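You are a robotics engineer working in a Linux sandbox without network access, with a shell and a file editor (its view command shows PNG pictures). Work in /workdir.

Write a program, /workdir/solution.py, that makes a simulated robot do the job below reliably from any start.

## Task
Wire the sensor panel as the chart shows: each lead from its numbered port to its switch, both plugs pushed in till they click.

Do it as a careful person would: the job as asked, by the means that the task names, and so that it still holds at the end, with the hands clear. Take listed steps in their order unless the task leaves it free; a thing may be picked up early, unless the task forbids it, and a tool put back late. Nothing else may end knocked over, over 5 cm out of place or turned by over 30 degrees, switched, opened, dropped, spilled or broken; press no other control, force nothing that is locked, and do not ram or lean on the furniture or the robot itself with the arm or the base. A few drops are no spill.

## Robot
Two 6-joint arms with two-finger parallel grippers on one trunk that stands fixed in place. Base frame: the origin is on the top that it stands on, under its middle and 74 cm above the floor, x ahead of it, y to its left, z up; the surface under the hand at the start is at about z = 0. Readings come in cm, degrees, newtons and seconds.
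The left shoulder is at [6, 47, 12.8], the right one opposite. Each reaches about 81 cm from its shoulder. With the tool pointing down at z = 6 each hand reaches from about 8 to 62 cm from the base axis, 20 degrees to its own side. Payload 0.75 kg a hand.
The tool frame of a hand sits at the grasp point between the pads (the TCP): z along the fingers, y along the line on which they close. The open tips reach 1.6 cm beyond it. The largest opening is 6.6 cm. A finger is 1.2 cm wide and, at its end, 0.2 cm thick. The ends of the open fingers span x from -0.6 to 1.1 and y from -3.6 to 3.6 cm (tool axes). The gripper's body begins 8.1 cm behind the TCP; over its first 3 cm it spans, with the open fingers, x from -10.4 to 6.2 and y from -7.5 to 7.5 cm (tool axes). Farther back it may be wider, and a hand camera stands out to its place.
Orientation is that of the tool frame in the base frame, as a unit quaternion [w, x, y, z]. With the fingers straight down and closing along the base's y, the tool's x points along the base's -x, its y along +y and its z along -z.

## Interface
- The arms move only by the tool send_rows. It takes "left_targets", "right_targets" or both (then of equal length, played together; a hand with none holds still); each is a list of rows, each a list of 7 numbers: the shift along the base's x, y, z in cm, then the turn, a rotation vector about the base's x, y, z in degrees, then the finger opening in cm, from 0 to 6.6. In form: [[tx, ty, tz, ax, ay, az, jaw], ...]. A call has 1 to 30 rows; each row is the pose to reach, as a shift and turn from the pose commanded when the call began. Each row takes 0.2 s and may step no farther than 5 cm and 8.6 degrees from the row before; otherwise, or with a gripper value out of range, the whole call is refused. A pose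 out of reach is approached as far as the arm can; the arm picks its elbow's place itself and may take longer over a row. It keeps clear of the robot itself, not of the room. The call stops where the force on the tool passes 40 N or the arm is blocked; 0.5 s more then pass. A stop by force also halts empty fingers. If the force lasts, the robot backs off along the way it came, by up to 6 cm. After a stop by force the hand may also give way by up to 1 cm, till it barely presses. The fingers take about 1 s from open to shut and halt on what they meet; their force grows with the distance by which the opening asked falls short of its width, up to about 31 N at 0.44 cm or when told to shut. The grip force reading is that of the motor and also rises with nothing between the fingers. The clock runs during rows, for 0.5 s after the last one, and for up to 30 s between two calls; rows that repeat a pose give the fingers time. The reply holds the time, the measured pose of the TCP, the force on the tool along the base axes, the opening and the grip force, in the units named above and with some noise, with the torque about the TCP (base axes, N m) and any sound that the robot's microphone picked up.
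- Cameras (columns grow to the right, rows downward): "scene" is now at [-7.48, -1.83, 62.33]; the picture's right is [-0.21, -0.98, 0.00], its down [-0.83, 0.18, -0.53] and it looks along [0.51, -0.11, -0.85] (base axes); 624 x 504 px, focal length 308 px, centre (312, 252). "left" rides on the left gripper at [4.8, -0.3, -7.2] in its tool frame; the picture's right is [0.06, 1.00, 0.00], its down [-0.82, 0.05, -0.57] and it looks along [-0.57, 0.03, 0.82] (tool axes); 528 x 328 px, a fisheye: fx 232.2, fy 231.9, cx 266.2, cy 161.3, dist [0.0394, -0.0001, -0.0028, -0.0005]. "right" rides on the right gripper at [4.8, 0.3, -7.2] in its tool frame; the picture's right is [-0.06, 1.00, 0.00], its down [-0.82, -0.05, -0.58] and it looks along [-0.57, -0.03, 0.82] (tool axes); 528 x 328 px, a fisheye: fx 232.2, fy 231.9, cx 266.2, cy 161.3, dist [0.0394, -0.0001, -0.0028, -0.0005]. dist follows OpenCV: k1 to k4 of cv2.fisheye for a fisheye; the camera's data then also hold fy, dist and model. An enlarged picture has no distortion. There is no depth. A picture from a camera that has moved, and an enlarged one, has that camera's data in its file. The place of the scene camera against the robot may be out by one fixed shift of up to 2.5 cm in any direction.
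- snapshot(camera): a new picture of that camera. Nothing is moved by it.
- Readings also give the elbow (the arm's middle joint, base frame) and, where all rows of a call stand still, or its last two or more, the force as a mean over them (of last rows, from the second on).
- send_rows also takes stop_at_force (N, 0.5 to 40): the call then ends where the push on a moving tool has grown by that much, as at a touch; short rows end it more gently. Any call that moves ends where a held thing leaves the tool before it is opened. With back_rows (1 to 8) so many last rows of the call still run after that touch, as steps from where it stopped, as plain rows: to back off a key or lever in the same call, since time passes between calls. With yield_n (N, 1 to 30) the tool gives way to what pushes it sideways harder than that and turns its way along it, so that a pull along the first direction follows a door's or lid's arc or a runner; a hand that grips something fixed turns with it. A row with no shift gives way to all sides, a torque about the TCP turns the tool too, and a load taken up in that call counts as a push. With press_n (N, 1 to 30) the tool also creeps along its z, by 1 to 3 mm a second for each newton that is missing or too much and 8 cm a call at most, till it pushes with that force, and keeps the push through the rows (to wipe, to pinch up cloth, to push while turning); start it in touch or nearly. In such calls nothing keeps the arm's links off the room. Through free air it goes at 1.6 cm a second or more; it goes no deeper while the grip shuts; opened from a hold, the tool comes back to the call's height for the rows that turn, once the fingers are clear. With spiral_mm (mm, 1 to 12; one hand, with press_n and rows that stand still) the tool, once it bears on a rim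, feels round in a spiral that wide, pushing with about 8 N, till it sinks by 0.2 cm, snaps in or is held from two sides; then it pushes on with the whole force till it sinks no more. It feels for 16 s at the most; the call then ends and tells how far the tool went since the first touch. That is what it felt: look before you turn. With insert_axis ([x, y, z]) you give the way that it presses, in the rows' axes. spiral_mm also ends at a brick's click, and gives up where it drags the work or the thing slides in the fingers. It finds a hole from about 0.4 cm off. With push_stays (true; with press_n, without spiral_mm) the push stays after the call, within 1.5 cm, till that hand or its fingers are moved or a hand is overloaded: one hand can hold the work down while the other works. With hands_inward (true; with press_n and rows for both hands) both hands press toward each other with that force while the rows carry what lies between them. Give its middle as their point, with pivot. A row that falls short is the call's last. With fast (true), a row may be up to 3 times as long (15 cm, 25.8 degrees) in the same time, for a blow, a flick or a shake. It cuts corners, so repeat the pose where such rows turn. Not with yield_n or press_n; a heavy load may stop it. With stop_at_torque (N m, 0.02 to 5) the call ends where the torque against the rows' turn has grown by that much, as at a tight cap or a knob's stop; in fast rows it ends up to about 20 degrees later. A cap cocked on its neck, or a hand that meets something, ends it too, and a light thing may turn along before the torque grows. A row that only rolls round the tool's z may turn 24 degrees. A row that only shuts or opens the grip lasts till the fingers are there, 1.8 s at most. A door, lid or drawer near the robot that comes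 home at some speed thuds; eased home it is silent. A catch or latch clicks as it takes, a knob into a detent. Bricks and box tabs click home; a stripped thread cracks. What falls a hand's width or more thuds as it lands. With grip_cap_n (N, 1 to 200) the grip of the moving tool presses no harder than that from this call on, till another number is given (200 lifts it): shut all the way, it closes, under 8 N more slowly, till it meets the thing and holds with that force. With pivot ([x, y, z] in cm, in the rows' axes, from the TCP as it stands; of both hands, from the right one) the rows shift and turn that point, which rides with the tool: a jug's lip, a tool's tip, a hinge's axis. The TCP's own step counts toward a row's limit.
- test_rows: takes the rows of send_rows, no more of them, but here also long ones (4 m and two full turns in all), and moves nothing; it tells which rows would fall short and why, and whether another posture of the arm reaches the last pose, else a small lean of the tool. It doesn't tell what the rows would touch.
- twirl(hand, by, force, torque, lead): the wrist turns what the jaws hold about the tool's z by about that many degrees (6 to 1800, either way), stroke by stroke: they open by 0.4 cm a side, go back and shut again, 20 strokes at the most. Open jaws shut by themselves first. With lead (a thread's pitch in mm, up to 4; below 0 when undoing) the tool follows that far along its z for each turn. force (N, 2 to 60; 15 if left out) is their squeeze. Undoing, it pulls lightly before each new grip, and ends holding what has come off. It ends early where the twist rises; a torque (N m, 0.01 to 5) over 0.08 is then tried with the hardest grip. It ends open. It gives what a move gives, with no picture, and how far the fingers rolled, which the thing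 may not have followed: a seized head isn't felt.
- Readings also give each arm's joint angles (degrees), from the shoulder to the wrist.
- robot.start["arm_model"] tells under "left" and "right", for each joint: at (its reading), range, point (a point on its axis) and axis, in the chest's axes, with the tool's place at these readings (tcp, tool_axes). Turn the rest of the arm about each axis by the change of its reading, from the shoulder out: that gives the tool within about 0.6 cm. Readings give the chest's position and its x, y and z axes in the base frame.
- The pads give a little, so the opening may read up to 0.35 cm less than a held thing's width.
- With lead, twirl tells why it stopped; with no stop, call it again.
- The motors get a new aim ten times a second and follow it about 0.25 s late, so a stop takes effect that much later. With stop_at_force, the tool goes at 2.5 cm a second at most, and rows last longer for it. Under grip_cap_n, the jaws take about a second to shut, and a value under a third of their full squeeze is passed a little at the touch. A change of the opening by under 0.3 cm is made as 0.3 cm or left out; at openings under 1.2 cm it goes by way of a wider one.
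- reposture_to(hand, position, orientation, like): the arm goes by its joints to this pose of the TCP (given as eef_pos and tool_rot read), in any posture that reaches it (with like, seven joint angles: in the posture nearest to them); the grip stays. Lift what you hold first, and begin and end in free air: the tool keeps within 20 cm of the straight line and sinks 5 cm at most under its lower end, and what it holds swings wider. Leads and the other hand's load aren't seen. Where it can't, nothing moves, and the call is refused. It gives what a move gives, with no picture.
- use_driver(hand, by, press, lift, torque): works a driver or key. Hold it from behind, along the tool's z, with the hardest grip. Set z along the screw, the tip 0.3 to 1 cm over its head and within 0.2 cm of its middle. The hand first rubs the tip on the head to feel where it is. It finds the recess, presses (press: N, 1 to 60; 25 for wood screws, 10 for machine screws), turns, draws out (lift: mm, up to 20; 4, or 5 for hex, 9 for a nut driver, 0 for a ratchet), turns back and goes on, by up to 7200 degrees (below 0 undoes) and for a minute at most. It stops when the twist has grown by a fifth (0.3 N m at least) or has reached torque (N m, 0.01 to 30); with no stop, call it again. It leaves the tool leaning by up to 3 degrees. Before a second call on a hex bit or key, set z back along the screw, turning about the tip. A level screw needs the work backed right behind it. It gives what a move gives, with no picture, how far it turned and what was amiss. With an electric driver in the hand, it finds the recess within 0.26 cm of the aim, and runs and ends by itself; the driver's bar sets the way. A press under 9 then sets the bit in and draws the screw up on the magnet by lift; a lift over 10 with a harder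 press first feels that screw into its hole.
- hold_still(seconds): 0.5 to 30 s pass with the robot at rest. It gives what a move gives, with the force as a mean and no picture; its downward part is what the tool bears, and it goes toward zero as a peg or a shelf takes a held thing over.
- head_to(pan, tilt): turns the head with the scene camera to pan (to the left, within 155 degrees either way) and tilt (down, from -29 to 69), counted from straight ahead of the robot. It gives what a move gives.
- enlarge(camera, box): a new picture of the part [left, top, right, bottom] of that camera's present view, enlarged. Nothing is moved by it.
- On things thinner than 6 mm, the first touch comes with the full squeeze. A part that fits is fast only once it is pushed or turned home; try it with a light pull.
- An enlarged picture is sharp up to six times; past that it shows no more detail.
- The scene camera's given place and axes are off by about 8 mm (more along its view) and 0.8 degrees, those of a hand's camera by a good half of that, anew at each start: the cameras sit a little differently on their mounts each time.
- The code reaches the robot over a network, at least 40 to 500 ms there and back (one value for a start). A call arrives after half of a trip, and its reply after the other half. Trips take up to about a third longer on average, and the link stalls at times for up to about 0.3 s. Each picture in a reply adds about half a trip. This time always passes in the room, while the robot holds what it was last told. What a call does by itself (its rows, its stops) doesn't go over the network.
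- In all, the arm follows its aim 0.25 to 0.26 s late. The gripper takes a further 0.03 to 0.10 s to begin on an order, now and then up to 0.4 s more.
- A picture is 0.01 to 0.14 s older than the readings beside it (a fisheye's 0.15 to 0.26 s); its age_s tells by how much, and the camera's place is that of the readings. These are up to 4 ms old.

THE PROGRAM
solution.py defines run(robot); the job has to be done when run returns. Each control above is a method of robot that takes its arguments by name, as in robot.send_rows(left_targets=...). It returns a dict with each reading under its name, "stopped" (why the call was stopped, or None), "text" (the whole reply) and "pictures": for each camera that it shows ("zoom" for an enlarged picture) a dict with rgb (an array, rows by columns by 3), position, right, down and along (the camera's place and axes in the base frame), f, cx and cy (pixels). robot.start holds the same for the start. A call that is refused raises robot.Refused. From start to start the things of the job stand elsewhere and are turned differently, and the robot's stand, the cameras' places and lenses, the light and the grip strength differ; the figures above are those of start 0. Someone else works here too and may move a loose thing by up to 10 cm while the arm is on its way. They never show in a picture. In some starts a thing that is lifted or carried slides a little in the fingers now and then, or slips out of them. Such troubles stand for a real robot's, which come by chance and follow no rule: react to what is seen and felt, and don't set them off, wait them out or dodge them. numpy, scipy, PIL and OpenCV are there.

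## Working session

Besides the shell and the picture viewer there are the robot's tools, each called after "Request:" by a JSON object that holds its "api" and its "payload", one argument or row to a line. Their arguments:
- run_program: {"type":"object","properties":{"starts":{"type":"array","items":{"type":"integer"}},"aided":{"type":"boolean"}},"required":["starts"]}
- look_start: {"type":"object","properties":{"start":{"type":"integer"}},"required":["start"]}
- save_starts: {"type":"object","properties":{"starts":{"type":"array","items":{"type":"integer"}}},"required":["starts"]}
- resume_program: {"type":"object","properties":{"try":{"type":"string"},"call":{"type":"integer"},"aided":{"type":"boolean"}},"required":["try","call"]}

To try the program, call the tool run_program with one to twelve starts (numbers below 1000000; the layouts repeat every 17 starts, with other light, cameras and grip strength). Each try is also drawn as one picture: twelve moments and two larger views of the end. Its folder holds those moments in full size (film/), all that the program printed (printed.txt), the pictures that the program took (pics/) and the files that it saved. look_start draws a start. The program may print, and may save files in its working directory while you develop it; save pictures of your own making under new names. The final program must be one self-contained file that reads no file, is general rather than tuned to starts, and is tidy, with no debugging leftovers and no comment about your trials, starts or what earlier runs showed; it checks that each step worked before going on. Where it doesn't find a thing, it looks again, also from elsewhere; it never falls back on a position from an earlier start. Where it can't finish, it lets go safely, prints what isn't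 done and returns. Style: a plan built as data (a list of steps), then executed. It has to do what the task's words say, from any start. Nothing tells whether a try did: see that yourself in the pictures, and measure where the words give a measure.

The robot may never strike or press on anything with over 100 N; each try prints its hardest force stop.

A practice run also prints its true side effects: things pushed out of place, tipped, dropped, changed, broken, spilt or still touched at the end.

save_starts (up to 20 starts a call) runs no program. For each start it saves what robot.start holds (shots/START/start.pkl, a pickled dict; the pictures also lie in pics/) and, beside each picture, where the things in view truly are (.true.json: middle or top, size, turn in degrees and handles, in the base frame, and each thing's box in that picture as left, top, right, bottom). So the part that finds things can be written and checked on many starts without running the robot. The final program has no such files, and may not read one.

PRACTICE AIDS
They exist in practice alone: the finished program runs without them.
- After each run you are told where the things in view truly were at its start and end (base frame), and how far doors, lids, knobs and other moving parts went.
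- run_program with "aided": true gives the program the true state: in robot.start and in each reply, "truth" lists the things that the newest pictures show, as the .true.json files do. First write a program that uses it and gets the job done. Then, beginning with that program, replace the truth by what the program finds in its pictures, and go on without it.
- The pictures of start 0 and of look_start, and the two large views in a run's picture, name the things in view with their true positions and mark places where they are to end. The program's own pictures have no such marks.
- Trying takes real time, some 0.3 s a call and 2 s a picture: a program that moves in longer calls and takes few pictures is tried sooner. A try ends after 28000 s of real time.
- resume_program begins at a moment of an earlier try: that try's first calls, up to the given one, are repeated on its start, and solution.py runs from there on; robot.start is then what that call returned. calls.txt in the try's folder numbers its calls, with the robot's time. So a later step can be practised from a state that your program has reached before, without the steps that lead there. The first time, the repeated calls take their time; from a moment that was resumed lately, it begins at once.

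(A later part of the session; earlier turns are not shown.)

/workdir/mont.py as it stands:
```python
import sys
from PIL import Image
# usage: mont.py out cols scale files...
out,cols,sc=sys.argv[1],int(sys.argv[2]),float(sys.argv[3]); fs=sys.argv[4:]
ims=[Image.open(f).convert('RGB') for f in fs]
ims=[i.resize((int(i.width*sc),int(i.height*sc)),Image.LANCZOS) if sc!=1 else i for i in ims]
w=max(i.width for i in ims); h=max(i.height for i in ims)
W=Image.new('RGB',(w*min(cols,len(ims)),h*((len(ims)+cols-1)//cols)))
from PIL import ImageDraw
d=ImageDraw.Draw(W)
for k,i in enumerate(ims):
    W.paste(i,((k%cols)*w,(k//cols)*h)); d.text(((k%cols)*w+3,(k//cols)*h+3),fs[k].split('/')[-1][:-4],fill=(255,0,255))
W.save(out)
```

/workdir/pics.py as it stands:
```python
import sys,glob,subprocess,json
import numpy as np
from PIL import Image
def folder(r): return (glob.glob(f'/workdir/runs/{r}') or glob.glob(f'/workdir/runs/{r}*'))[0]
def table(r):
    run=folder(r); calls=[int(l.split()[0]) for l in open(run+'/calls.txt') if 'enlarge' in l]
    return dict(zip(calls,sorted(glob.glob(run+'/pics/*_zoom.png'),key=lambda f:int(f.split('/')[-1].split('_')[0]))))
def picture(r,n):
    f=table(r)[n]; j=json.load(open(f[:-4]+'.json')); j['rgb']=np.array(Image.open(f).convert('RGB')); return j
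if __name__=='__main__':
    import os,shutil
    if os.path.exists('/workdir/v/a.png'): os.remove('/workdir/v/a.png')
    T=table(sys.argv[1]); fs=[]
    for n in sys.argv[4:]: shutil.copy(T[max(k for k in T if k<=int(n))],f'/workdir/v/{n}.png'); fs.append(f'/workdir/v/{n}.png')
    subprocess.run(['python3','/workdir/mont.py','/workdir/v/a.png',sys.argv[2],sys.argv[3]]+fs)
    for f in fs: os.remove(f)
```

Request:
{"api": "run_program", "payload": {
  "starts": [77,84,85,86,87,88,89,90,91,92,93,94],
  "aided": true
}}

```text
start 77: the program ran to its end; ended at 782 s after 465 calls; force stops 0; side effects: none; picture: runs/046_start77/film.png
truly, at the start (base frame, cm): orange lead middle [17.3, 8.9, 0.3]; orange plug middle [14.9, 33.3, 0.7], turned 9.0 degrees; orange plug middle [19.6, -15.4, 0.7], turned -178.0 degrees; green lead middle [24.8, 6.5, 0.4]; green plug middle [21.0, 30.7, 0.7], turned -172.0 degrees; green plug middle [27.9, -17.8, 0.7], turned 11.0 degrees; yellow lead middle [10.5, 5.7, 0.3]; yellow plug middle [10.5, 30.2, 0.7], turned 3.0 degrees; yellow plug middle [10.4, -18.8, 0.7], turned 176.0 degrees; purple lead middle [25.5, -3.8, 0.3]; purple plug middle [20.5, 19.7, 0.7], turned 3.0 degrees; purple plug middle [31.5, -27.1, 0.7], turned -179.0 degrees; blue lead middle [17.6, -12.6, 0.3]; blue plug middle [14.2, 11.6, 0.7], turned -175.0 degrees; blue plug middle [21.2, -36.9, 0.7], turned 12.0 degrees; wiring chart middle [53.2, -0.9, 17.3], turned -94.0 degrees
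truly, at the end (base frame, cm): orange lead middle [20.0, 13.0, 2.5]; orange plug middle [32.8, 17.0, 5.0], turned -84.0 degrees; orange plug middle [32.8, 8.5, 5.0], turned -90.0 degrees; green lead middle [20.8, -5.4, 2.6]; green plug middle [32.8, 5.1, 5.0], turned 87.0 degrees; green plug middle [32.8, -17.0, 5.0], turned -89.0 degrees; yellow lead middle [21.4, 15.6, 3.2]; yellow plug middle [32.7, 25.0, 5.0], turned 88.0 degrees; yellow plug middle [32.8, 1.8, 5.0], turned -91.0 degrees; purple lead middle [21.6, -19.1, 2.7]; purple plug middle [32.8, -32.0, 5.0], turned -88.0 degrees; purple plug middle [32.8, -5.1, 5.0], turned 90.0 degrees; blue lead middle [20.1, -16.2, 2.8]; blue plug middle [32.8, -24.5, 5.0], turned 81.0 degrees; blue plug middle [32.8, -8.5, 5.0], turned 92.0 degrees
All leads are plugged in as the chart shows.

start 84: the program ran to its end; ended at 766 s after 545 calls; force stops 0; side effects: none; picture: runs/046_start84/film.png
truly, at the start (base frame, cm): orange lead middle [40.4, 14.5, 0.3]; orange plug middle [40.8, 39.0, 0.7], turned 2.0 degrees; orange plug middle [39.8, -10.0, 0.7], turned 175.0 degrees; green lead middle [36.5, 1.3, 0.3]; green plug middle [36.3, 25.8, 0.7], turned 177.0 degrees; green plug middle [37.0, -23.2, 0.7], turned 4.0 degrees; yellow lead middle [18.1, 15.8, 0.3]; yellow plug middle [19.7, 40.2, 0.7], turned -1.0 degrees; yellow plug middle [16.2, -8.6, 0.7], turned 172.0 degrees; purple lead middle [29.8, 6.0, 0.3]; purple plug middle [29.6, 30.5, 0.7], turned 4.0 degrees; purple plug middle [29.8, -18.5, 0.7], turned 177.0 degrees; blue lead middle [25.2, -7.3, 0.3]; blue plug middle [23.1, 17.1, 0.7], turned -178.0 degrees; blue plug middle [27.6, -31.7, 0.7], turned 9.0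 degrees; wiring chart middle [66.6, -5.3, 17.3], turned -94.0 degrees
truly, at the end (base frame, cm): orange lead middle [30.5, 15.9, 2.3]; orange plug middle [42.8, 22.0, 5.0], turned 84.0 degrees; orange plug middle [42.8, 13.5, 5.0], turned -95.0 degrees; green lead middle [31.1, 0.3, 2.2]; green plug middle [42.8, 10.1, 5.0], turned -89.0 degrees; green plug middle [42.8, -12.0, 4.9], turned 95.0 degrees; yellow lead middle [30.9, 18.9, 2.7]; yellow plug middle [42.8, 6.7, 4.9], turned 84.0 degrees; yellow plug middle [42.8, 30.0, 4.9], turned 151.0 degrees; purple lead middle [31.9, -13.3, 2.3]; purple plug middle [42.8, -0.1, 5.0], turned 88.0 degrees; purple plug middle [42.7, -27.0, 5.0], turned 91.0 degrees; blue lead middle [30.3, -11.1, 2.4]; blue plug middle [42.8, -3.5, 5.0], turned 89.0 degrees; blue plug middle [42.8, -19.5, 5.0], turned 92.0 degrees
All leads are plugged in as the chart shows.

start 85: the program ran to its end; ended at 762 s after 500 calls; force stops 0; side effects: none; picture: runs/046_start85/film.png
truly, at the start (base frame, cm): orange lead middle [31.7, 1.1, 0.4]; orange plug middle [31.0, 25.5, 0.7], turned 3.0 degrees; orange plug middle [31.8, -23.3, 0.7], turned 173.0 degrees; green lead middle [33.5, -15.9, 0.4]; green plug middle [35.5, 8.3, 0.7], turned 167.0 degrees; green plug middle [33.7, -40.3, 0.7], turned 1.0 degrees; yellow lead middle [11.3, -6.5, 0.3]; yellow plug middle [14.0, 17.8, 0.7], turned -3.0 degrees; yellow plug middle [8.3, -30.9, 0.7], turned 170.0 degrees; purple lead middle [25.6, -20.5, 0.3]; purple plug middle [27.1, 3.9, 0.7], turned 0.0 degrees; purple plug middle [23.8, -45.0, 0.7], turned 173.0 degrees; blue lead middle [19.4, -1.1, 0.3]; blue plug middle [20.3, 23.4, 0.7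], turned 175.0 degrees; blue plug middle [18.8, -25.6, 0.7], turned 2.0 degrees; wiring chart middle [57.8, -16.0, 17.3], turned -93.0 degrees
truly, at the end (base frame, cm): orange lead middle [25.1, 3.3, 2.4]; orange plug middle [37.8, 7.0, 5.0], turned -88.0 degrees; orange plug middle [37.8, -1.5, 5.0], turned -89.0 degrees; green lead middle [26.0, -15.4, 2.2]; green plug middle [37.8, -4.9, 5.0], turned 85.0 degrees; green plug middle [37.8, -27.0, 5.0], turned 91.0 degrees; yellow lead middle [25.9, 3.9, 2.9]; yellow plug middle [37.8, 15.0, 5.0], turned -89.0 degrees; yellow plug middle [37.8, -8.3, 5.0], turned -89.0 degrees; purple lead middle [26.6, -28.9, 2.6]; purple plug middle [37.8, -15.1, 4.9], turned -88.0 degrees; purple plug middle [37.8, -42.0, 4.9], turned 124.0 degrees; blue lead middle [25.2, -26.1, 2.7]; blue plug middle [37.8, -34.5, 5.0], turned 96.0 degrees; blue plug middle [37.8, -18.5, 5.0], turned 91.0 degrees
All leads are plugged in as the chart shows.

start 86: the program ran to its end; ended at 963 s after 681 calls; force stops 0; side effects: none; picture: runs/046_start86/film.png
truly, at the start (base frame, cm): orange lead middle [42.1, -2.7, 0.5]; orange plug middle [40.0, 21.7, 0.7], turned -172.0 degrees; orange plug middle [42.9, -27.2, 0.7], turned 8.0 degrees; green lead middle [38.5, 15.8, 0.3]; green plug middle [39.9, 40.2, 0.7], turned 175.0 degrees; green plug middle [38.0, -8.7, 0.7], turned 1.0 degrees; yellow lead middle [16.8, 5.7, 0.3]; yellow plug middle [15.5, 30.2, 0.7], turned 6.0 degrees; yellow plug middle [17.9, -18.8, 0.7], turned 179.0 degrees; purple lead middle [41.4, 7.2, 0.3]; purple plug middle [37.9, 31.4, 0.7], turned 4.0 degrees; purple plug middle [43.6, -17.1, 0.7], turned 179.0 degrees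; blue lead middle [30.1, -3.5, 0.3]; blue plug middle [25.3, 20.5, 0.7], turned -172.0 degrees; blue plug middle [35.1, -27.5, 0.7], turned 15.0 degrees; wiring chart middle [63.1, 14.7, 17.3], turned -93.0 degrees
truly, at the end (base frame, cm): orange lead middle [30.2, 18.7, 2.3]; orange plug middle [42.8, 22.0, 4.9], turned 84.0 degrees; orange plug middle [42.8, 13.5, 5.0], turned -93.0 degrees; green lead middle [31.0, -0.5, 2.2]; green plug middle [42.8, 10.1, 5.0], turned -89.0 degrees; green plug middle [42.8, -12.0, 5.0], turned 95.0 degrees; yellow lead middle [30.8, 19.1, 2.7]; yellow plug middle [42.7, 30.0, 4.9], turned -76.0 degrees; yellow plug middle [42.8, 6.8, 4.9], turned -98.0 degrees; purple lead middle [40.1, -18.6, 5.3]; purple plug middle [42.7, -0.1, 4.9], turned 85.0 degrees; purple plug middle [42.8, -27.0, 5.0], turned 91.0 degrees; blue lead middle [30.1, -11.4, 2.6]; blue plug middle [42.8, -3.5, 5.0], turned -89.0 degrees; blue plug middle [42.8, -19.5, 4.9], turned -98.0 degrees
plug_in: the fingers missed the orange cord
plug_in: stopped in row 4 (left hand): the held thing left the tool; the commanded pose is now the measured one
plug_in: the fingers missed the purple cord
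plug_in: another lead lies across the purple plug
plug_in: the purple plug isn't where it was
All leads are plugged in as the chart shows.

start 87: the program ran to its end; ended at 659 s after 451 calls; force stops 0; side effects: none; picture: runs/046_start87/film.png
truly, at the start (base frame, cm): orange lead middle [26.6, 5.9, 0.5]; orange plug middle [31.9, 29.5, 0.7], turned -5.0 degrees; orange plug middle [14.4, -14.1, 1.1], turned 118.0 degrees; green lead middle [33.6, -15.2, 0.3]; green plug middle [32.7, 9.2, 0.7], turned 179.0 degrees; green plug middle [34.8, -39.7, 0.7], turned 6.0 degrees; yellow lead middle [14.9, -1.7, 0.3]; yellow plug middle [19.0, 22.5, 0.7], turned -6.0 degrees; yellow plug middle [10.6, -25.8, 0.7], turned 166.0 degrees; purple lead middle [23.7, -5.1, 0.4]; purple plug middle [23.9, 19.3, 0.7], turned 3.0 degrees; purple plug middle [24.6, -29.5, 0.7], turned -177.0 degrees; blue lead middle [24.3, -19.2, 0.3]; blue plug middle [19.2, 4.7, 0.7], turned -171.0 degrees; blue plug middle [29.4, -43.2, 0.7], turned 14.0 degrees; wiring chart middle [60.3, -8.0, 17.3], turned -80.0 degrees
truly, at the end (base frame, cm): orange lead middle [27.4, -1.7, 3.1]; orange plug middle [37.8, 7.0, 5.0], turned 90.0 degrees; orange plug middle [37.8, -1.5, 5.0], turned 89.0 degrees; green lead middle [25.8, -15.9, 2.4]; green plug middle [37.8, -27.0, 5.0], turned 89.0 degrees; green plug middle [37.8, -4.9, 5.0], turned 91.0 degrees; yellow lead middle [26.0, 3.8, 2.6]; yellow plug middle [37.8, 15.0, 5.0], turned 69.0 degrees; yellow plug middle [37.8, -8.3, 5.0], turned -98.0 degrees; purple lead middle [26.4, -29.0, 3.5]; purple plug middle [37.8, -15.1, 5.0], turned 90.0 degrees; purple plug middle [37.8, -42.0, 4.9], turned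 84.0 degrees; blue lead middle [25.2, -27.0, 2.6]; blue plug middle [37.8, -18.5, 5.0], turned -91.0 degrees; blue plug middle [37.8, -34.5, 5.0], turned -114.0 degrees
All leads are plugged in as the chart shows.

start 88: the program ran to its end; ended at 897 s after 583 calls; force stops 0; side effects: none; picture: runs/046_start88/film.png
truly, at the start (base frame, cm): orange lead middle [29.3, 13.3, 0.5]; orange plug middle [27.5, 37.4, 0.7], turned 175.0 degrees; orange plug middle [37.8, -9.3, 0.7], turned 27.0 degrees; green lead middle [34.6, 5.0, 0.3]; green plug middle [37.7, 29.2, 0.7], turned 7.0 degrees; green plug middle [27.7, -18.5, 0.7], turned 157.0 degrees; yellow lead middle [12.9, 3.9, 0.3]; yellow plug middle [13.8, 28.4, 0.7], turned 1.0 degrees; yellow plug middle [11.8, -20.5, 0.7], turned 174.0 degrees; purple lead middle [27.7, -11.1, 0.7]; purple plug middle [27.4, 11.1, 1.2], turned -23.0 degrees; purple plug middle [37.4, -33.0, 0.7], turned -159.0 degrees; blue lead middle [23.7, 8.6, 0.3]; blue plug middle [20.9, 32.7, 0.7], turned 19.0 degrees; blue plug middle [21.3, -15.6, 0.7], turned 165.0 degrees; wiring chart middle [57.6, 5.1, 17.3], turned -88.0 degrees
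truly, at the end (base frame, cm): orange lead middle [27.1, 8.4, 2.8]; orange plug middle [37.8, 17.0, 5.0], turned 90.0 degrees; orange plug middle [37.7, 8.5, 5.1], turned 89.0 degrees; green lead middle [26.0, -6.6, 2.4]; green plug middle [37.8, 5.1, 5.0], turned -90.0 degrees; green plug middle [37.8, -17.0, 5.0], turned -93.0 degrees; yellow lead middle [26.0, 13.9, 2.8]; yellow plug middle [37.8, 25.0, 5.0], turned -90.0 degrees; yellow plug middle [37.8, 1.7, 5.1], turned -89.0 degrees; purple lead middle [27.1, -18.9, 2.2]; purple plug middle [37.7, -5.1, 5.0], turned -89.0 degrees; purple plug middle [37.8, -32.0, 5.0], turned -89.0 degrees; blue lead middle [26.5, -19.8, 3.4]; blue plug middle [37.8, -8.5, 5.0], turned -90.0 degrees; blue plug middle [37.8, -24.5, 5.0], turned -97.0 degrees
plug_in: the fingers missed the green cord
All leads are plugged in as the chart shows.

start 89: the program ran to its end; ended at 891 s after 542 calls; force stops 0; side effects: none; picture: runs/046_start89/film.png
truly, at the start (base frame, cm): orange lead middle [40.6, 2.3, 0.3]; orange plug middle [40.0, 26.8, 0.7], turned 3.0 degrees; orange plug middle [41.1, -22.2, 0.7], turned 178.0 degrees; green lead middle [39.9, -11.1, 0.4]; green plug middle [43.2, 13.2, 0.7], turned 173.0 degrees; green plug middle [37.1, -35.4, 0.7], turned 0.0 degrees; yellow lead middle [23.3, 9.8, 0.3]; yellow plug middle [24.1, 34.3, 0.7], turned 2.0 degrees; yellow plug middle [22.4, -14.7, 0.7], turned 175.0 degrees; purple lead middle [31.0, -4.3, 0.3]; purple plug middle [33.0, 20.1, 0.7], turned -1.0 degrees; purple plug middle [28.8, -28.7, 0.7], turned 172.0 degrees; blue lead middle [21.4, 0.9, 0.3]; blue plug middle [22.7, 25.3, 0.7], turned 174.0 degrees; blue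 plug middle [20.3, -23.6, 0.7], turned 1.0 degrees; wiring chart middle [67.4, -7.3, 17.3], turned -89.0 degrees
truly, at the end (base frame, cm): orange lead middle [30.1, 13.1, 2.4]; orange plug middle [42.7, 17.1, 5.0], turned 88.0 degrees; orange plug middle [42.8, 8.5, 5.0], turned -104.0 degrees; green lead middle [31.0, -5.8, 2.3]; green plug middle [42.8, 5.1, 5.0], turned 90.0 degrees; green plug middle [42.8, -17.0, 5.0], turned 90.0 degrees; yellow lead middle [30.8, 14.2, 3.1]; yellow plug middle [42.8, 25.0, 5.0], turned 90.0 degrees; yellow plug middle [42.8, 1.7, 5.0], turned -91.0 degrees; purple lead middle [31.7, -18.3, 2.4]; purple plug middle [42.8, -5.1, 5.0], turned 87.0 degrees; purple plug middle [42.8, -32.0, 5.0], turned 92.0 degrees; blue lead middle [30.2, -16.2, 2.5]; blue plug middle [42.8, -8.5, 5.0], turned -88.0 degrees; blue plug middle [42.8, -24.5, 5.0], turned -93.0 degrees
plug_in: the fingers missed the orange cord
All leads are plugged in as the chart shows.

start 90: the program ran to its end; ended at 1033 s after 785 calls; force stops 0; side effects: none; picture: runs/046_start90/film.png
truly, at the start (base frame, cm): orange lead middle [26.0, 15.2, 0.3]; orange plug middle [23.8, 39.6, 0.7], turned 9.0 degrees; orange plug middle [27.8, -9.2, 0.7], turned -179.0 degrees; green lead middle [36.7, 2.9, 0.4]; green plug middle [35.2, 27.0, 0.7], turned 171.0 degrees; green plug middle [38.6, -21.2, 0.7], turned -2.0 degrees; yellow lead middle [19.8, 14.9, 0.3]; yellow plug middle [17.5, 39.3, 0.7], turned 9.0 degrees; yellow plug middle [21.9, -9.5, 0.7], turned -178.0 degrees; purple lead middle [33.9, -5.6, 0.3]; purple plug middle [40.1, 18.0, 0.7], turned -14.0 degrees; purple plug middle [30.8, -29.8, 0.7],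 turned 174.0 degrees; blue lead middle [25.1, -0.6, 0.5]; blue plug middle [27.3, 23.8, 0.8], turned -179.0 degrees; blue plug middle [23.7, -25.1, 0.7], turned 1.0 degrees; wiring chart middle [65.8, 6.0, 17.3], turned -103.0 degrees
truly, at the end (base frame, cm): orange lead middle [30.5, 17.7, 2.6]; orange plug middle [42.8, 22.0, 5.0], turned 83.0 degrees; orange plug middle [42.8, 13.5, 5.0], turned -90.0 degrees; green lead middle [31.1, 0.9, 2.7]; green plug middle [42.8, 10.1, 5.0], turned 85.0 degrees; green plug middle [42.8, -12.0, 5.0], turned -95.0 degrees; yellow lead middle [30.8, 18.5, 2.5]; yellow plug middle [42.8, 6.7, 5.0], turned 87.0 degrees; yellow plug middle [42.8, 30.0, 5.0], turned -102.0 degrees; purple lead middle [31.4, -13.6, 2.8]; purple plug middle [42.8, -0.1, 5.0], turned -90.0 degrees; purple plug middle [42.7, -27.0, 4.9], turned 127.0 degrees; blue lead middle [30.3, -12.1, 2.9]; blue plug middle [42.8, -3.4, 5.0], turned 89.0 degrees; blue plug middle [42.8, -19.5, 5.0], turned -86.0 degrees
plug_in: the fingers didn't close on the blue plug alone
plug_in: another lead lies across the yellow plug
plug_in: another lead came up with the yellow plug
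plug_in: another lead came up with the yellow plug
plug_in: the yellow plug isn't where it was
plug_in: the yellow plug isn't where it was
plug_in: another lead lies across the yellow plug
The green plug isn't home in its socket.
All leads are plugged in as the chart shows.

start 91: the program ran to its end; ended at 204 s after 111 calls; force stops 0; side effects: none; picture: runs/046_start91/film.png
truly, at the start (base frame, cm): orange lead middle [28.6, 17.6, 0.4]; orange plug middle [33.1, 41.7, 0.7], turned -7.0 degrees; orange plug middle [22.8, -6.2, 0.8], turned 167.0 degrees; green lead middle [34.5, 1.6, 0.3]; green plug middle [33.7, 26.1, 0.7], turned 179.0 degrees; green plug middle [35.7, -22.9, 0.7], turned 6.0 degrees; yellow lead middle [12.4, 11.5, 0.3]; yellow plug middle [14.1, 36.0, 0.7], turned -1.0 degrees; yellow plug middle [10.5, -12.9, 0.7], turned 172.0 degrees; purple lead middle [25.5, 8.2, 0.3]; purple plug middle [26.1, 32.4, 0.7], turned -1.0 degrees; purple plug middle [26.3, -16.2, 0.7], turned 174.0 degrees; blue lead middle [16.1, 3.9, 0.3]; blue plug middle [18.7, 28.3, 0.7], turned 171.0 degrees; blue plug middle [13.8, -20.5, 0.7], turned -2.0 degrees; wiring chart middle [59.7, 13.1, 17.3], turned -100.0 degrees
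truly, at the end (base frame, cm): orange lead middle [28.6, 17.6, 0.4]; orange plug middle [33.1, 41.7, 0.7], turned -7.0 degrees; orange plug middle [22.8, -6.2, 0.8], turned 167.0 degrees; green lead middle [34.5, 1.6, 0.3]; green plug middle [33.7, 26.1, 0.7], turned 179.0 degrees; green plug middle [35.7, -22.9, 0.7], turned 6.0 degrees; yellow lead middle [12.4, 11.5, 0.3]; yellow plug middle [14.1, 36.0, 0.7], turned -1.0 degrees; yellow plug middle [10.5, -12.9, 0.7], turned 172.0 degrees; purple lead middle [25.5, 8.2, 0.3]; purple plug middle [26.1, 32.4, 0.7], turned -1.0 degrees; purple plug middle [26.3, -16.2, 0.7], turned 174.0 degrees; blue lead middle [16.1, 3.9, 0.3]; blue plug middle [18.7, 28.3, 0.7], turned 171.0 degrees; blue plug middle [13.8, -20.5, 0.7], turned -2.0 degrees
measure_panel: the right hand doesn't see the sockets
measure_panel: the right hand doesn't see the sockets
measure_panel: the right hand doesn't see the sockets
measure_panel: the right hand doesn't see the sockets
measure_panel: the right hand doesn't see the sockets
measure_panel: the right hand doesn't see the sockets
measure_panel: the right hand doesn't see the sockets
measure_panel: the right hand doesn't see the sockets
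Nothing is wired: measure_panel failed.

start 92: the program ran to its end; ended at 1015 s after 670 calls; force stops 0; side effects: none; picture: runs/046_start92/film.png
truly, at the start (base frame, cm): orange lead middle [23.4, -2.0, 0.3]; orange plug middle [23.2, 22.5, 0.7], turned 4.0 degrees; orange plug middle [23.3, -26.5, 0.7], turned 177.0 degrees; green lead middle [34.6, 5.6, 0.3]; green plug middle [34.0, 30.0, 0.7], turned 178.0 degrees; green plug middle [35.3, -18.9, 0.7], turned 5.0 degrees; yellow lead middle [12.5, -3.5, 0.3]; yellow plug middle [9.7, 20.9, 0.7], turned 10.0 degrees; yellow plug middle [15.0, -27.8, 0.7], turned -177.0 degrees; purple lead middle [37.0, -13.6, 0.3]; purple plug middle [37.3, 10.9, 0.7], turned 2.0 degrees; purple plug middle [36.3, -38.1, 0.7], turned 175.0 degrees; blue lead middle [19.7, -10.5, 0.3]; blue plug middle [18.4, 13.9, 0.7], turned -180.0 degrees; blue plug middle [21.4, -35.0, 0.7], turned 7.0 degrees; wiring chart middle [62.6, -3.0, 17.3], turned -82.0 degrees
truly, at the end (base frame, cm): orange lead middle [25.3, 8.9, 2.2]; orange plug middle [37.8, 12.0, 5.0], turned 98.0 degrees; orange plug middle [37.8, 3.5, 5.0], turned -95.0 degrees; green lead middle [25.9, -11.0, 2.5]; green plug middle [37.8, 0.1, 5.0], turned 86.0 degrees; green plug middle [37.8, -22.0, 5.0], turned 86.0 degrees; yellow lead middle [26.0, 9.5, 2.7]; yellow plug middle [37.8, 20.0, 4.9], turned 83.0 degrees; yellow plug middle [37.8, -3.3, 5.0], turned -90.0 degrees; purple lead middle [26.6, -23.8, 2.5]; purple plug middle [37.8, -10.1, 5.0], turned -89.0 degrees; purple plug middle [37.8, -37.0, 5.0], turned 93.0 degrees; blue lead middle [25.1, -21.1, 2.9]; blue plug middle [37.8, -13.5, 5.0], turned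 -90.0 degrees; blue plug middle [37.8, -29.5, 5.0], turned -90.0 degrees
plug_in: the fingers missed the purple cord
plug_in: another lead lies across the orange plug
All leads are plugged in as the chart shows.

start 93: the program ran to its end; ended at 1153 s after 982 calls; force stops 3, the hardest at 52 N; side effects: sensor yellow lead a on the floor; sensor yellow lead b on the floor; picture: runs/046_start93/film.png
truly, at the start (base frame, cm): orange lead middle [23.3, 1.2, 0.3]; orange plug middle [22.8, 25.6, 0.7], turned 4.0 degrees; orange plug middle [23.6, -23.3, 0.7], turned 177.0 degrees; green lead middle [33.7, -16.2, 0.3]; green plug middle [35.9, 8.2, 0.7], turned 174.0 degrees; green plug middle [31.8, -40.6, 0.7], turned -1.0 degrees; yellow lead middle [14.8, -7.0, 0.3]; yellow plug middle [13.8, 17.5, 0.7], turned 6.0 degrees; yellow plug middle [15.6, -31.5, 0.7], turned 179.0 degrees; purple lead middle [35.0, -4.0, 0.4]; purple plug middle [34.3, 20.3, 0.7], turned -2.0 degrees; purple plug middle [34.6, -28.2, 0.7], turned 170.0 degrees; blue lead middle [28.5, -5.4, 0.3]; blue plug middle [28.6, 19.0, 0.7], turned 177.0 degrees; blue plug middle [28.7, -29.9, 0.7], turned 4.0 degrees; wiring chart middle [62.2, -18.1, 17.3], turned -93.0 degrees
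truly, at the end (base frame, cm): orange lead middle [26.6, -0.8, 2.8]; orange plug middle [37.8, -1.5, 5.0], turned -90.0 degrees; orange plug middle [37.8, 7.0, 5.0], turned -91.0 degrees; green lead middle [25.9, -16.1, 2.3]; green plug middle [37.8, -4.9, 5.0], turned -90.0 degrees; green plug middle [37.8, -27.0, 5.0], turned -95.0 degrees; purple lead middle [26.7, -28.8, 2.7]; purple plug middle [37.8, -42.0, 5.0], turned -84.0 degrees; purple plug middle [37.8, -15.1, 5.0], turned 90.0 degrees; blue lead middle [25.2, -25.8, 2.6]; blue plug middle [37.8, -34.5, 4.9], turned 82.0 degrees; blue plug middle [37.8, -18.5, 5.0], turned 93.0 degrees
plug_in: stopped in row 5 (left hand): the held thing left the tool; the commanded pose is now the measured one
plug_in: the fingers didn't close on the purple plug alone
plug_in: another lead lies across the blue plug
plug_in: the yellow plug isn't where it was
plug_in: stopped in row 6 (right hand): the force on the tool passed its limit at 40 N (the readings are from after the stop); the commanded pose is now the measured one
let_go: stopped in row 3 (right hand): the force on the tool passed its limit at 52 N (the readings are from after the stop); the commanded pose is now the measured one
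let_go: stopped in row 3 (right hand): the force on the tool passed its limit at 46 N (the readings are from after the stop); the commanded pose is now the measured one
The yellow plug has come out of its socket.
plug_in: the yellow plug has moved
plug_in: no yellow plug is in view
plug_in: no yellow plug is in view
plug_in: no yellow plug is in view
plug_in: no yellow plug is in view
plug_in: no yellow plug is in view
plug_in: no yellow plug is in view
plug_in: no yellow plug is in view
plug_in: no yellow plug is in view
plug_in: no yellow plug is in view
plug_in: no yellow plug is in view
plug_in: no yellow plug is in view
plug_in: no yellow plug is in view
plug_in: no yellow plug is in view
plug_in: no yellow plug is in view
plug_in: no yellow plug is in view
plug_in: no yellow plug is in view
plug_in: no yellow plug is in view
plug_in: no yellow plug is in view
plug_in: no yellow plug is in view
plug_in: no yellow plug is in view
plug_in: no yellow plug is in view
plug_in: no yellow plug is in view
plug_in: no yellow plug is in view
plug_in: no yellow plug is in view
plug_in: no yellow plug is in view
plug_in: no yellow plug is in view
plug_in: no yellow plug is in view
plug_in: no yellow plug is in view
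plug_in: no yellow plug is in view
plug_in: no yellow plug is in view
plug_in: no yellow plug is in view
plug_in: no yellow plug is in view
plug_in: no yellow plug is in view
plug_in: no yellow plug is in view
plug_in: no yellow plug is in view
Not done: the yellow lead isn't in socket 1 from the left.
Not done: the yellow lead isn't in socket 5 from the left.

start 94: the program ran to its end; ended at 831 s after 486 calls; force stops 0; side effects: none; picture: runs/046_start94/film.png
truly, at the start (base frame, cm): orange lead middle [17.3, 8.9, 0.3]; orange plug middle [14.9, 33.3, 0.7], turned 9.0 degrees; orange plug middle [19.6, -15.4, 0.7], turned -178.0 degrees; green lead middle [24.8, 6.5, 0.4]; green plug middle [21.0, 30.7, 0.7], turned -172.0 degrees; green plug middle [27.9, -17.8, 0.7], turned 11.0 degrees; yellow lead middle [10.5, 5.7, 0.3]; yellow plug middle [10.5, 30.2, 0.7], turned 3.0 degrees; yellow plug middle [10.4, -18.8, 0.7], turned 176.0 degrees; purple lead middle [25.5, -3.8, 0.3]; purple plug middle [20.5, 19.7, 0.7], turned 3.0 degrees; purple plug middle [31.5, -27.1, 0.7], turned -179.0 degrees; blue lead middle [17.6, -12.6, 0.3]; blue plug middle [14.2, 11.6, 0.7], turned -175.0 degrees; blue plug middle [21.2, -36.9, 0.7], turned 12.0 degrees; wiring chart middle [53.2, -0.9, 17.3], turned -94.0 degrees
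truly, at the end (base frame, cm): orange lead middle [20.0, 13.8, 2.7]; orange plug middle [32.8, 17.0, 5.0], turned -92.0 degrees; orange plug middle [32.8, 8.5, 5.0], turned -91.0 degrees; green lead middle [20.8, -5.3, 2.5]; green plug middle [32.8, 5.1, 5.0], turned -88.0 degrees; green plug middle [32.8, -17.0, 5.0], turned -90.0 degrees; yellow lead middle [20.8, 14.2, 3.1]; yellow plug middle [32.8, 25.0, 5.0], turned -86.0 degrees; yellow plug middle [32.8, 1.7, 5.0], turned -90.0 degrees; purple lead middle [21.7, -18.4, 2.4]; purple plug middle [32.8, -32.0, 5.0], turned -89.0 degrees; purple plug middle [32.8, -5.1, 5.0], turned 93.0 degrees; blue lead middle [20.2, -17.3, 3.0]; blue plug middle [32.8, -8.5, 5.0], turned -90.0 degrees; blue plug middle [32.8, -24.5, 5.0], turned -100.0 degrees
All leads are plugged in as the chart shows.
```

```bash
cd /workdir; cut -c1-170 runs/046_start91/log.txt | head -32; grep enlarge runs/046_start91/calls.txt | tr '\n' ';'; python3 pics.py 046_start91 3 0.8 19 20 23 28 39 50
```

```text
[0] == calibrate 0
[2] calibrate left [-0.27 -0.1  -0.68] 0.77
[4] calibrate left [-0.31 -0.07 -0.7 ] 0.8
[6] calibrate left [-0.27 -0.11 -0.71] 0.91
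[10] calibrate right [ 0.29  0.12 -0.6 ] 0.68
[12] calibrate right [ 0.33  0.23 -0.6 ] 0.71
[14] calibrate right [ 0.3   0.12 -0.59] 0.68
[15] == read_panel 0
[20] likeness [0.56 0.99 0.64 0.95 0.63 0.99 0.77 0.97 0.8  0.99]
[20] likeness [0.14 0.98 0.28 0.97 0.16 0.98 0.27 0.92 0.26 0.98]
[20] wiring {'orange': (1, 2), 'yellow': (0, 4), 'green': (7, 3), 'blue': (8, 6), 'purple': (9, 5)} [39.98 32.54  5.  ] -0.08
[20] == measure_panel 0
[23]    socket [-0.79  7.97  0.61] 3 0.98
[23]    socket [-0.76  4.66  0.62] 4 0.98
[23]    socket [-0.87 -1.99  0.72] 5 0.98
[23]    socket [-0.78 -5.35  0.69] 6 0.97
[28]    socket [-0.42 -1.89  0.33] 7 0.7
[28] !! the right hand doesn't see the sockets
[32] == measure_panel 1
[35]    socket [-0.81  7.99  0.59] 3 0.98
[35]    socket [-0.79  4.67  0.6 ] 4 0.98
[35]    socket [-0.9  -1.99  0.69] 5 0.98
[35]    socket [-0.82 -5.34  0.67] 6 0.99
[39]    socket [ 0.08 -9.37  0.6 ] 0 0.25
[39]    socket [-0.33 -1.94  0.32] 7 0.65
[39] !! the right hand doesn't see the sockets
[43] == measure_panel 2
[46]    socket [-0.66  6.37  0.5 ] 2 0.98
[46]    socket [-0.77  3.01  0.57] 3 0.98
[46]    socket [-0.83 -0.31  0.62] 4 0.97
[51]    socket [-0.15 -8.83  0.7 ] 9 0.67
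[51]    socket [-0.41 -1.49  0.35] 8 0.73
2 2.4 s enlarge;4 4.8 s enlarge;6 7.5 s enlarge;10 14.0 s enlarge;12 16.4 s enlarge;14 19.1 s enlarge;18 23.1 s enlarge;19 23.3 s enlarge;20 23.7 s enlarge;23 29.4 s enlarge;28 40.5 s enlarge;35 54.1 s enlarge;39 64.2 s enlarge;46 77.1 s enlarge;51 87.5 s enlarge;58 100.0 s enlarge;62 109.2 s enlarge;69 121.6 s enlarge;74 132.0 s enlarge;81 144.4 s enlarge;86 154.7 s enlarge;92 166.2 s enlarge;96 175.4 s enlarge;103 187.6 s enlarge;107 196.4 s enlarge;
```

View /workdir/v/a.png

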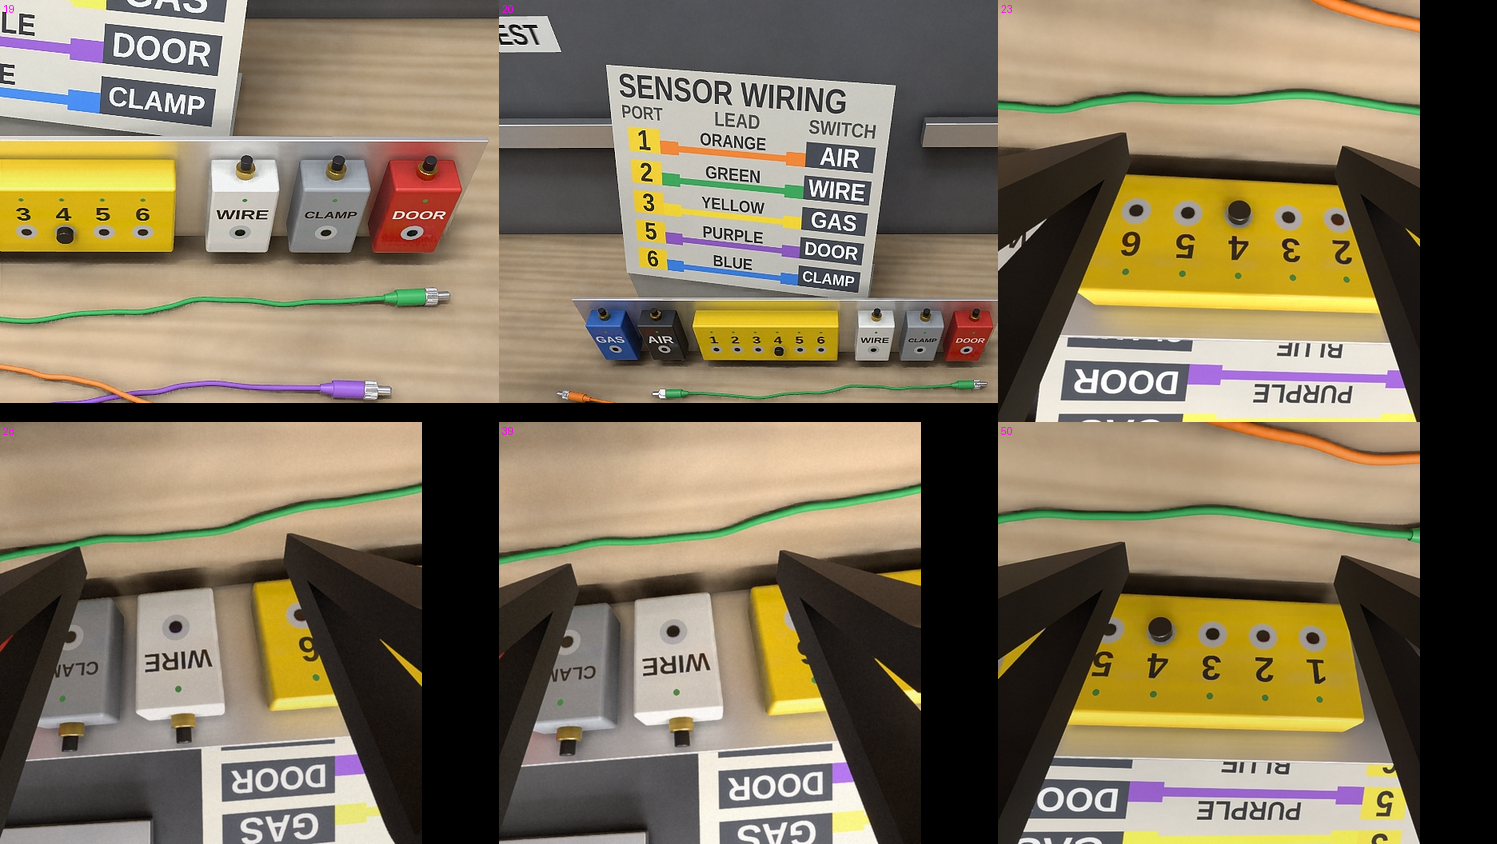

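```bash
cd /workdir; awk -F'[][]' '$2>=400' runs/046_start93/log.txt | grep -E "==|!!|pick|tug|lay|survey|insert|\*\*|draw|held|seen|shut" | grep -v "heard: snap" | cut -c1-170 | head -75
```

```text
[410] tug blue [ 15.47 -15.33   0.7 ] 47 right 0 28 0 gap 23.6 to [ 10.89 -23.12   2.64]
[421]    shut 0.3 [-0.26  0.23  0.53]
[427] == plug_in blue 6 2
[432] survey {'o': [(21, 31, 97, 1.0), (16, -15, -100, 1.0)], 'y': [(11, 17, 102, 1.0), (11, -29, -100, 0.99)], 'b': [(14, -16, 57, 0.99)]}
[433] pick blue right 0 22 0 10.7 gap 25.5
[436]    seen [ 13.5  -16.06   1.53] 59 2 1.0 0.84 shift [-0.8  -1.08  0.  ]
[439]    seen [ 13.26 -16.11   1.47] 60 2 0.86
[442]    shut 1.3 [-0.02 -0.01  0.14]
[444]    held [-0.29  0.04  1.42] [-0.93 -0.01  0.37] 0.76 w 1.3
[444] insert blue 6 right 0
[448]    held [-0.24  0.04  1.41] [-0.93 -0.01  0.37] 0.84 w 1.3
[450]    held [-0.25  0.03  1.43] [-0.93 -0.01  0.37] 0.8 w 1.3
[452]    held [-0.24 -0.02  1.42] [-0.93 -0.01  0.37] 0.79 w 1.3
[454]    held [-0.22  0.    1.42] [-0.93 -0.01  0.37] 0.8 w 1.3
[456]    held [-0.23  0.04  1.4 ] [-0.93 -0.01  0.37] 0.79 w 1.3
[458]    held [-0.28  0.02  1.43] [-0.93 -0.01  0.37] 0.78 w 1.3
[468] == plug_in orange 1 0
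[473] survey {'o': [(21, 31, 97, 1.0), (16, -15, -100, 1.0)], 'y': [(11, -29, -101, 1.0), (11, 17, 98, 1.0)]}
[474] pick orange left 0 28 0 0.0 gap 22.7
[477]    seen [ 16.07 -16.57   1.12] -101 -1 1.0 0.85 shift [-0.05 -0.58  0.  ]
[480]    seen [ 16.17 -16.65   1.11] -101 -1 0.83
[483]    shut 1.3 [-0.06  0.04  0.31]
[485]    held [-0.79 -0.18  1.88] [-0.89 -0.02  0.46] 0.72 w 1.3
[485] insert orange 1 left 0
[490]    held [-0.74  0.    1.94] [-0.89 -0.02  0.46] 0.81 w 1.3
[492]    held [-0.74 -0.02  1.93] [-0.88 -0.02  0.47] 0.84 w 1.3
[494]    held [-0.71 -0.04  1.9 ] [-0.89 -0.02  0.46] 0.82 w 1.3
[496]    held [-0.74 -0.03  1.89] [-0.88 -0.02  0.47] 0.82 w 1.3
[498]    held [-0.72  0.01  1.9 ] [-0.89 -0.02  0.46] 0.79 w 1.3
[500]    held [-0.74 -0.03  1.89] [-0.89 -0.02  0.46] 0.82 w 1.3
[512] == plug_in orange 2 0
[518] survey {'o': [(17, 17, 41, 0.99)], 'y': [(12, 17, 92, 1.0), (12, -29, -98, 1.0)]}
[519] pick orange left 0 28 0 0.0 gap 22.4
[522]    seen [17.86 18.25  1.46] 42 0 1.0 0.8 shift [-0.04  0.29  0.  ]
[525]    seen [17.95 18.14  1.41] 42 0 0.85
[528]    shut 1.3 [-0.08  0.08  0.  ]
[530]    held [-0.8   0.08  1.59] [-0.89  0.01  0.45] 0.7 w 1.3
[530] insert orange 2 left 0
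[534]    held [-0.77  0.01  1.62] [-0.89  0.02  0.45] 0.84 w 1.3
[536]    held [-0.75  0.02  1.63] [-0.89  0.02  0.45] 0.83 w 1.3
[538]    held [-0.76  0.02  1.59] [-0.89  0.01  0.45] 0.84 w 1.3
[540]    held [-0.77  0.01  1.62] [-0.89  0.01  0.45] 0.81 w 1.3
[542]    held [-0.75  0.02  1.59] [-0.89  0.01  0.45] 0.84 w 1.3
[544]    held [-0.75  0.03  1.62] [-0.89  0.01  0.45] 0.83 w 1.3
[546]    held [-0.78  0.02  1.63] [-0.89  0.01  0.45] 0.84 w 1.3
[557] == plug_in yellow 0 0
[563] survey {'y': [(12, 17, 95, 1.0), (11, -29, -100, 0.99)]}
[564] pick yellow left -10 22 8 2.3 gap 27.7
[567]    seen [11.26 18.87  1.71] 96 3 1.0 0.82 shift [-0.27  0.09  0.  ]
[570]    seen [11.33 18.72  1.69] 96 3 0.8
[573]    shut 1.3 [ 0.03 -0.02  0.04]
[575]    held [-0.84  0.02  1.65] [-0.93  0.01  0.38] 0.72 w 1.3
[575] insert yellow 0 left 0
[583]    held [-0.71  0.    1.6 ] [-0.93  0.02  0.38] 0.82 w 1.3
[585]    held [-0.71  0.01  1.61] [-0.93  0.01  0.38] 0.85 w 1.3
[587]    held [-0.66  0.03  1.62] [-0.93  0.02  0.38] 0.82 w 1.3
[589]    held [-0.69  0.03  1.58] [-0.93  0.01  0.38] 0.85 w 1.3
[597]    held [-0.68  0.04  1.61] [-0.93  0.02  0.38] 0.8 w 1.3
[599]    held [-0.69  0.04  1.57] [-0.93  0.02  0.38] 0.84 w 1.3
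[601]    held [-0.69  0.01  1.56] [-0.93  0.02  0.38] 0.82 w 1.3
[603]    held [-0.66  0.01  1.55] [-0.93  0.02  0.38] 0.85 w 1.3
[605]    held [-0.69  0.03  1.61] [-0.93  0.02  0.38] 0.86 w 1.3
[607]    held [-0.68  0.02  1.55] [-0.93  0.02  0.38] 0.85 w 1.3
[609]    held [-0.65  0.03  1.57] [-0.93  0.02  0.38] 0.86 w 1.3
[620] == plug_in yellow 4 0
[627] survey {'y': [(23, -2, -20, 0.83)]}
[633] tug yellow [13.09  2.91  0.7 ] 129 right 0 28 0 gap 26.2 to [13.1  14.88  2.64]
[645]    shut 0.3 [0.3  0.19 0.45]
[649] == plug_in yellow 4 1
[656] survey {'y': [(8, -5, -82, 1.0)]}
[657] pick yellow left -32 28 -15 7.6 gap 30.9
[660] !! the yellow plug isn't where it was
[664] == plug_in yellow 4 2
[670] survey {'y': [(-2, -6, -138, 1.0)]}
[671] pick yellow right 20 -24 0 40.7 gap 41.5
```

View /workdir/runs/046_start93/film.png

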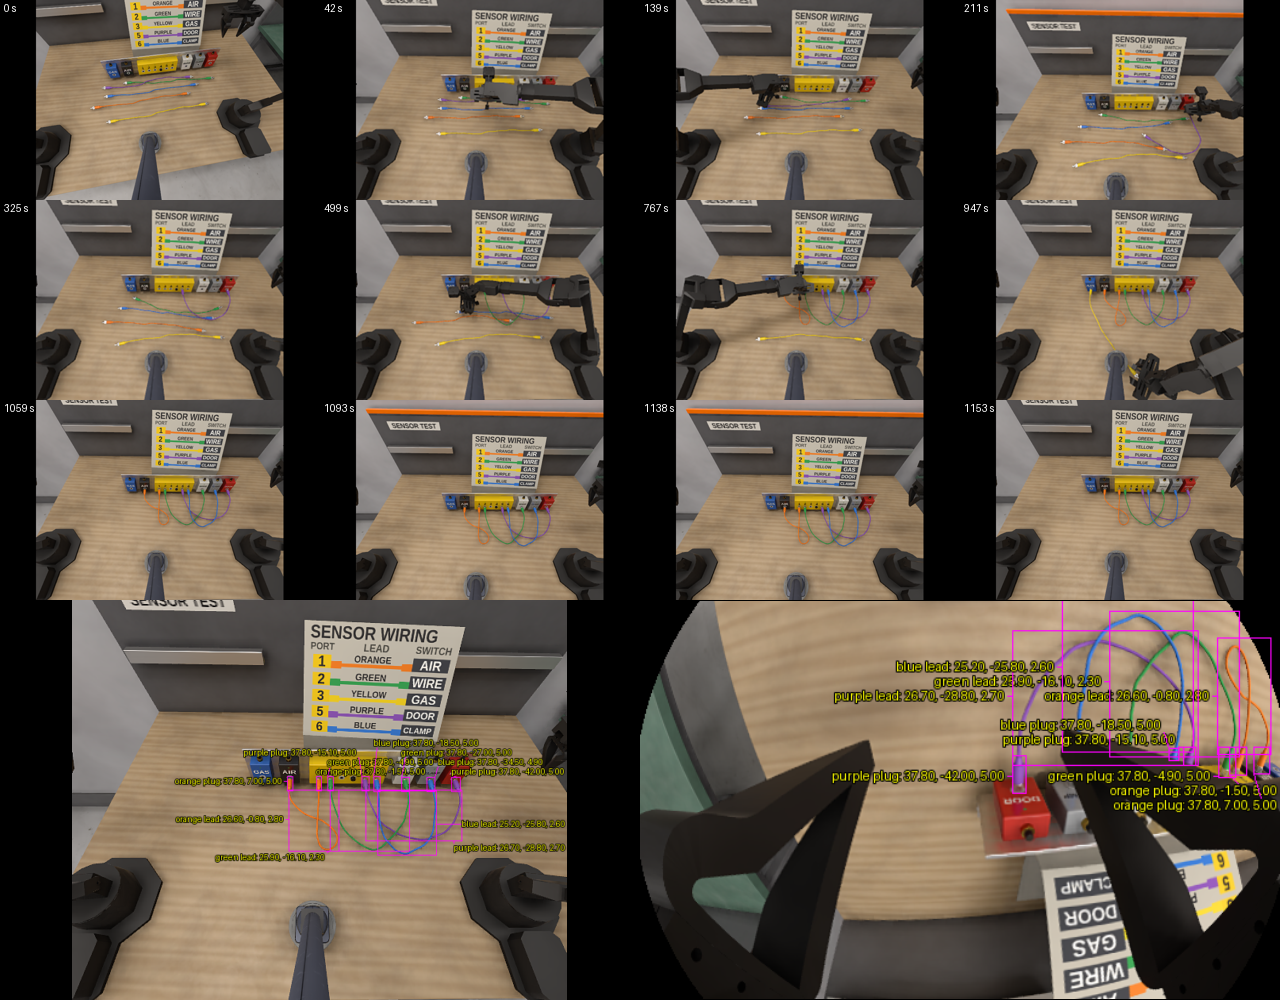

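```bash
cd /workdir; awk -F'[][]' '$2>=670 && $2<=740' runs/046_start93/log.txt | grep -vE "place" | cut -c1-150 | head -40; python3 pics.py 046_start93 3 0.7 622 623 651 652 660 666 667 682 700
```

```text
[670]   seat 0:-0.06(0.01) 1:-0.09(-0.00) 2:-0.07(0.00) 3:-0.09(-0.01) 5:-0.08(0.02) 6:-0.06(0.01) 7:-0.09(0.00) 8:-0.02(0.01) 9:-0.09(-0.02) set()
[670] survey {'y': [(-2, -6, -138, 1.0)]}
[671] pick yellow right 20 -24 0 40.7 gap 41.5
[675]    seen [-5.07 -7.43  1.7 ] -135 0 1.0 0.73 shift [-1.81 -0.56  0.  ]
[678]    seen [-5.23 -7.46  1.62] -135 -1 0.69
[678]    hold [ 0.   -1.3   3.26]
[680]    down [-0.2  -0.12  0.01] z 2.34
[681]    shut 1.3 [-0.14 -0.27 -0.14]
[683]    held [-0.03 -0.12  0.13] [-0.29 -0.01 -0.96] 0.51 w 1.3
[683] lay [16.96 -4.16  1.6 ] -60
[684]    ** ['heard: pop']
[686]    ** ['stopped in row 6 (right hand): the force on the tool passed its limit at 40 N (the readings are from after the stop); the commanded pose
[686] !! stopped in row 6 (right hand): the force on the tool passed its limit at 40 N (the readings are from after the stop); the commanded pose is n
[689]    ** ['stopped in row 3 (right hand): the force on the tool passed its limit at 52 N (the readings are from after the stop); the commanded pose
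[689] !! stopped in row 3 (right hand): the force on the tool passed its limit at 52 N (the readings are from after the stop); the commanded pose is n
[694]    ** ['stopped in row 3 (right hand): the force on the tool passed its limit at 46 N (the readings are from after the stop); the commanded pose
[694] !! stopped in row 3 (right hand): the force on the tool passed its limit at 46 N (the readings are from after the stop); the commanded pose is n
[699] == plug_in yellow 4 3
[707] survey {'y': [(24, -32, 1, 0.99), (5, 6, -76, 0.83)]}
[708] pick yellow left -10 22 -8 5.1 gap 34.7
[711]    seen [3.83 7.25 1.11] 105 3 0.93 0.54 shift [-0.42 -0.2   0.  ]
[711] !! the yellow plug has moved
[715] == plug_in yellow 4 4
[720] survey {'y': [(24, -32, 1, 0.99), (5, 6, -77, 0.83)]}
```

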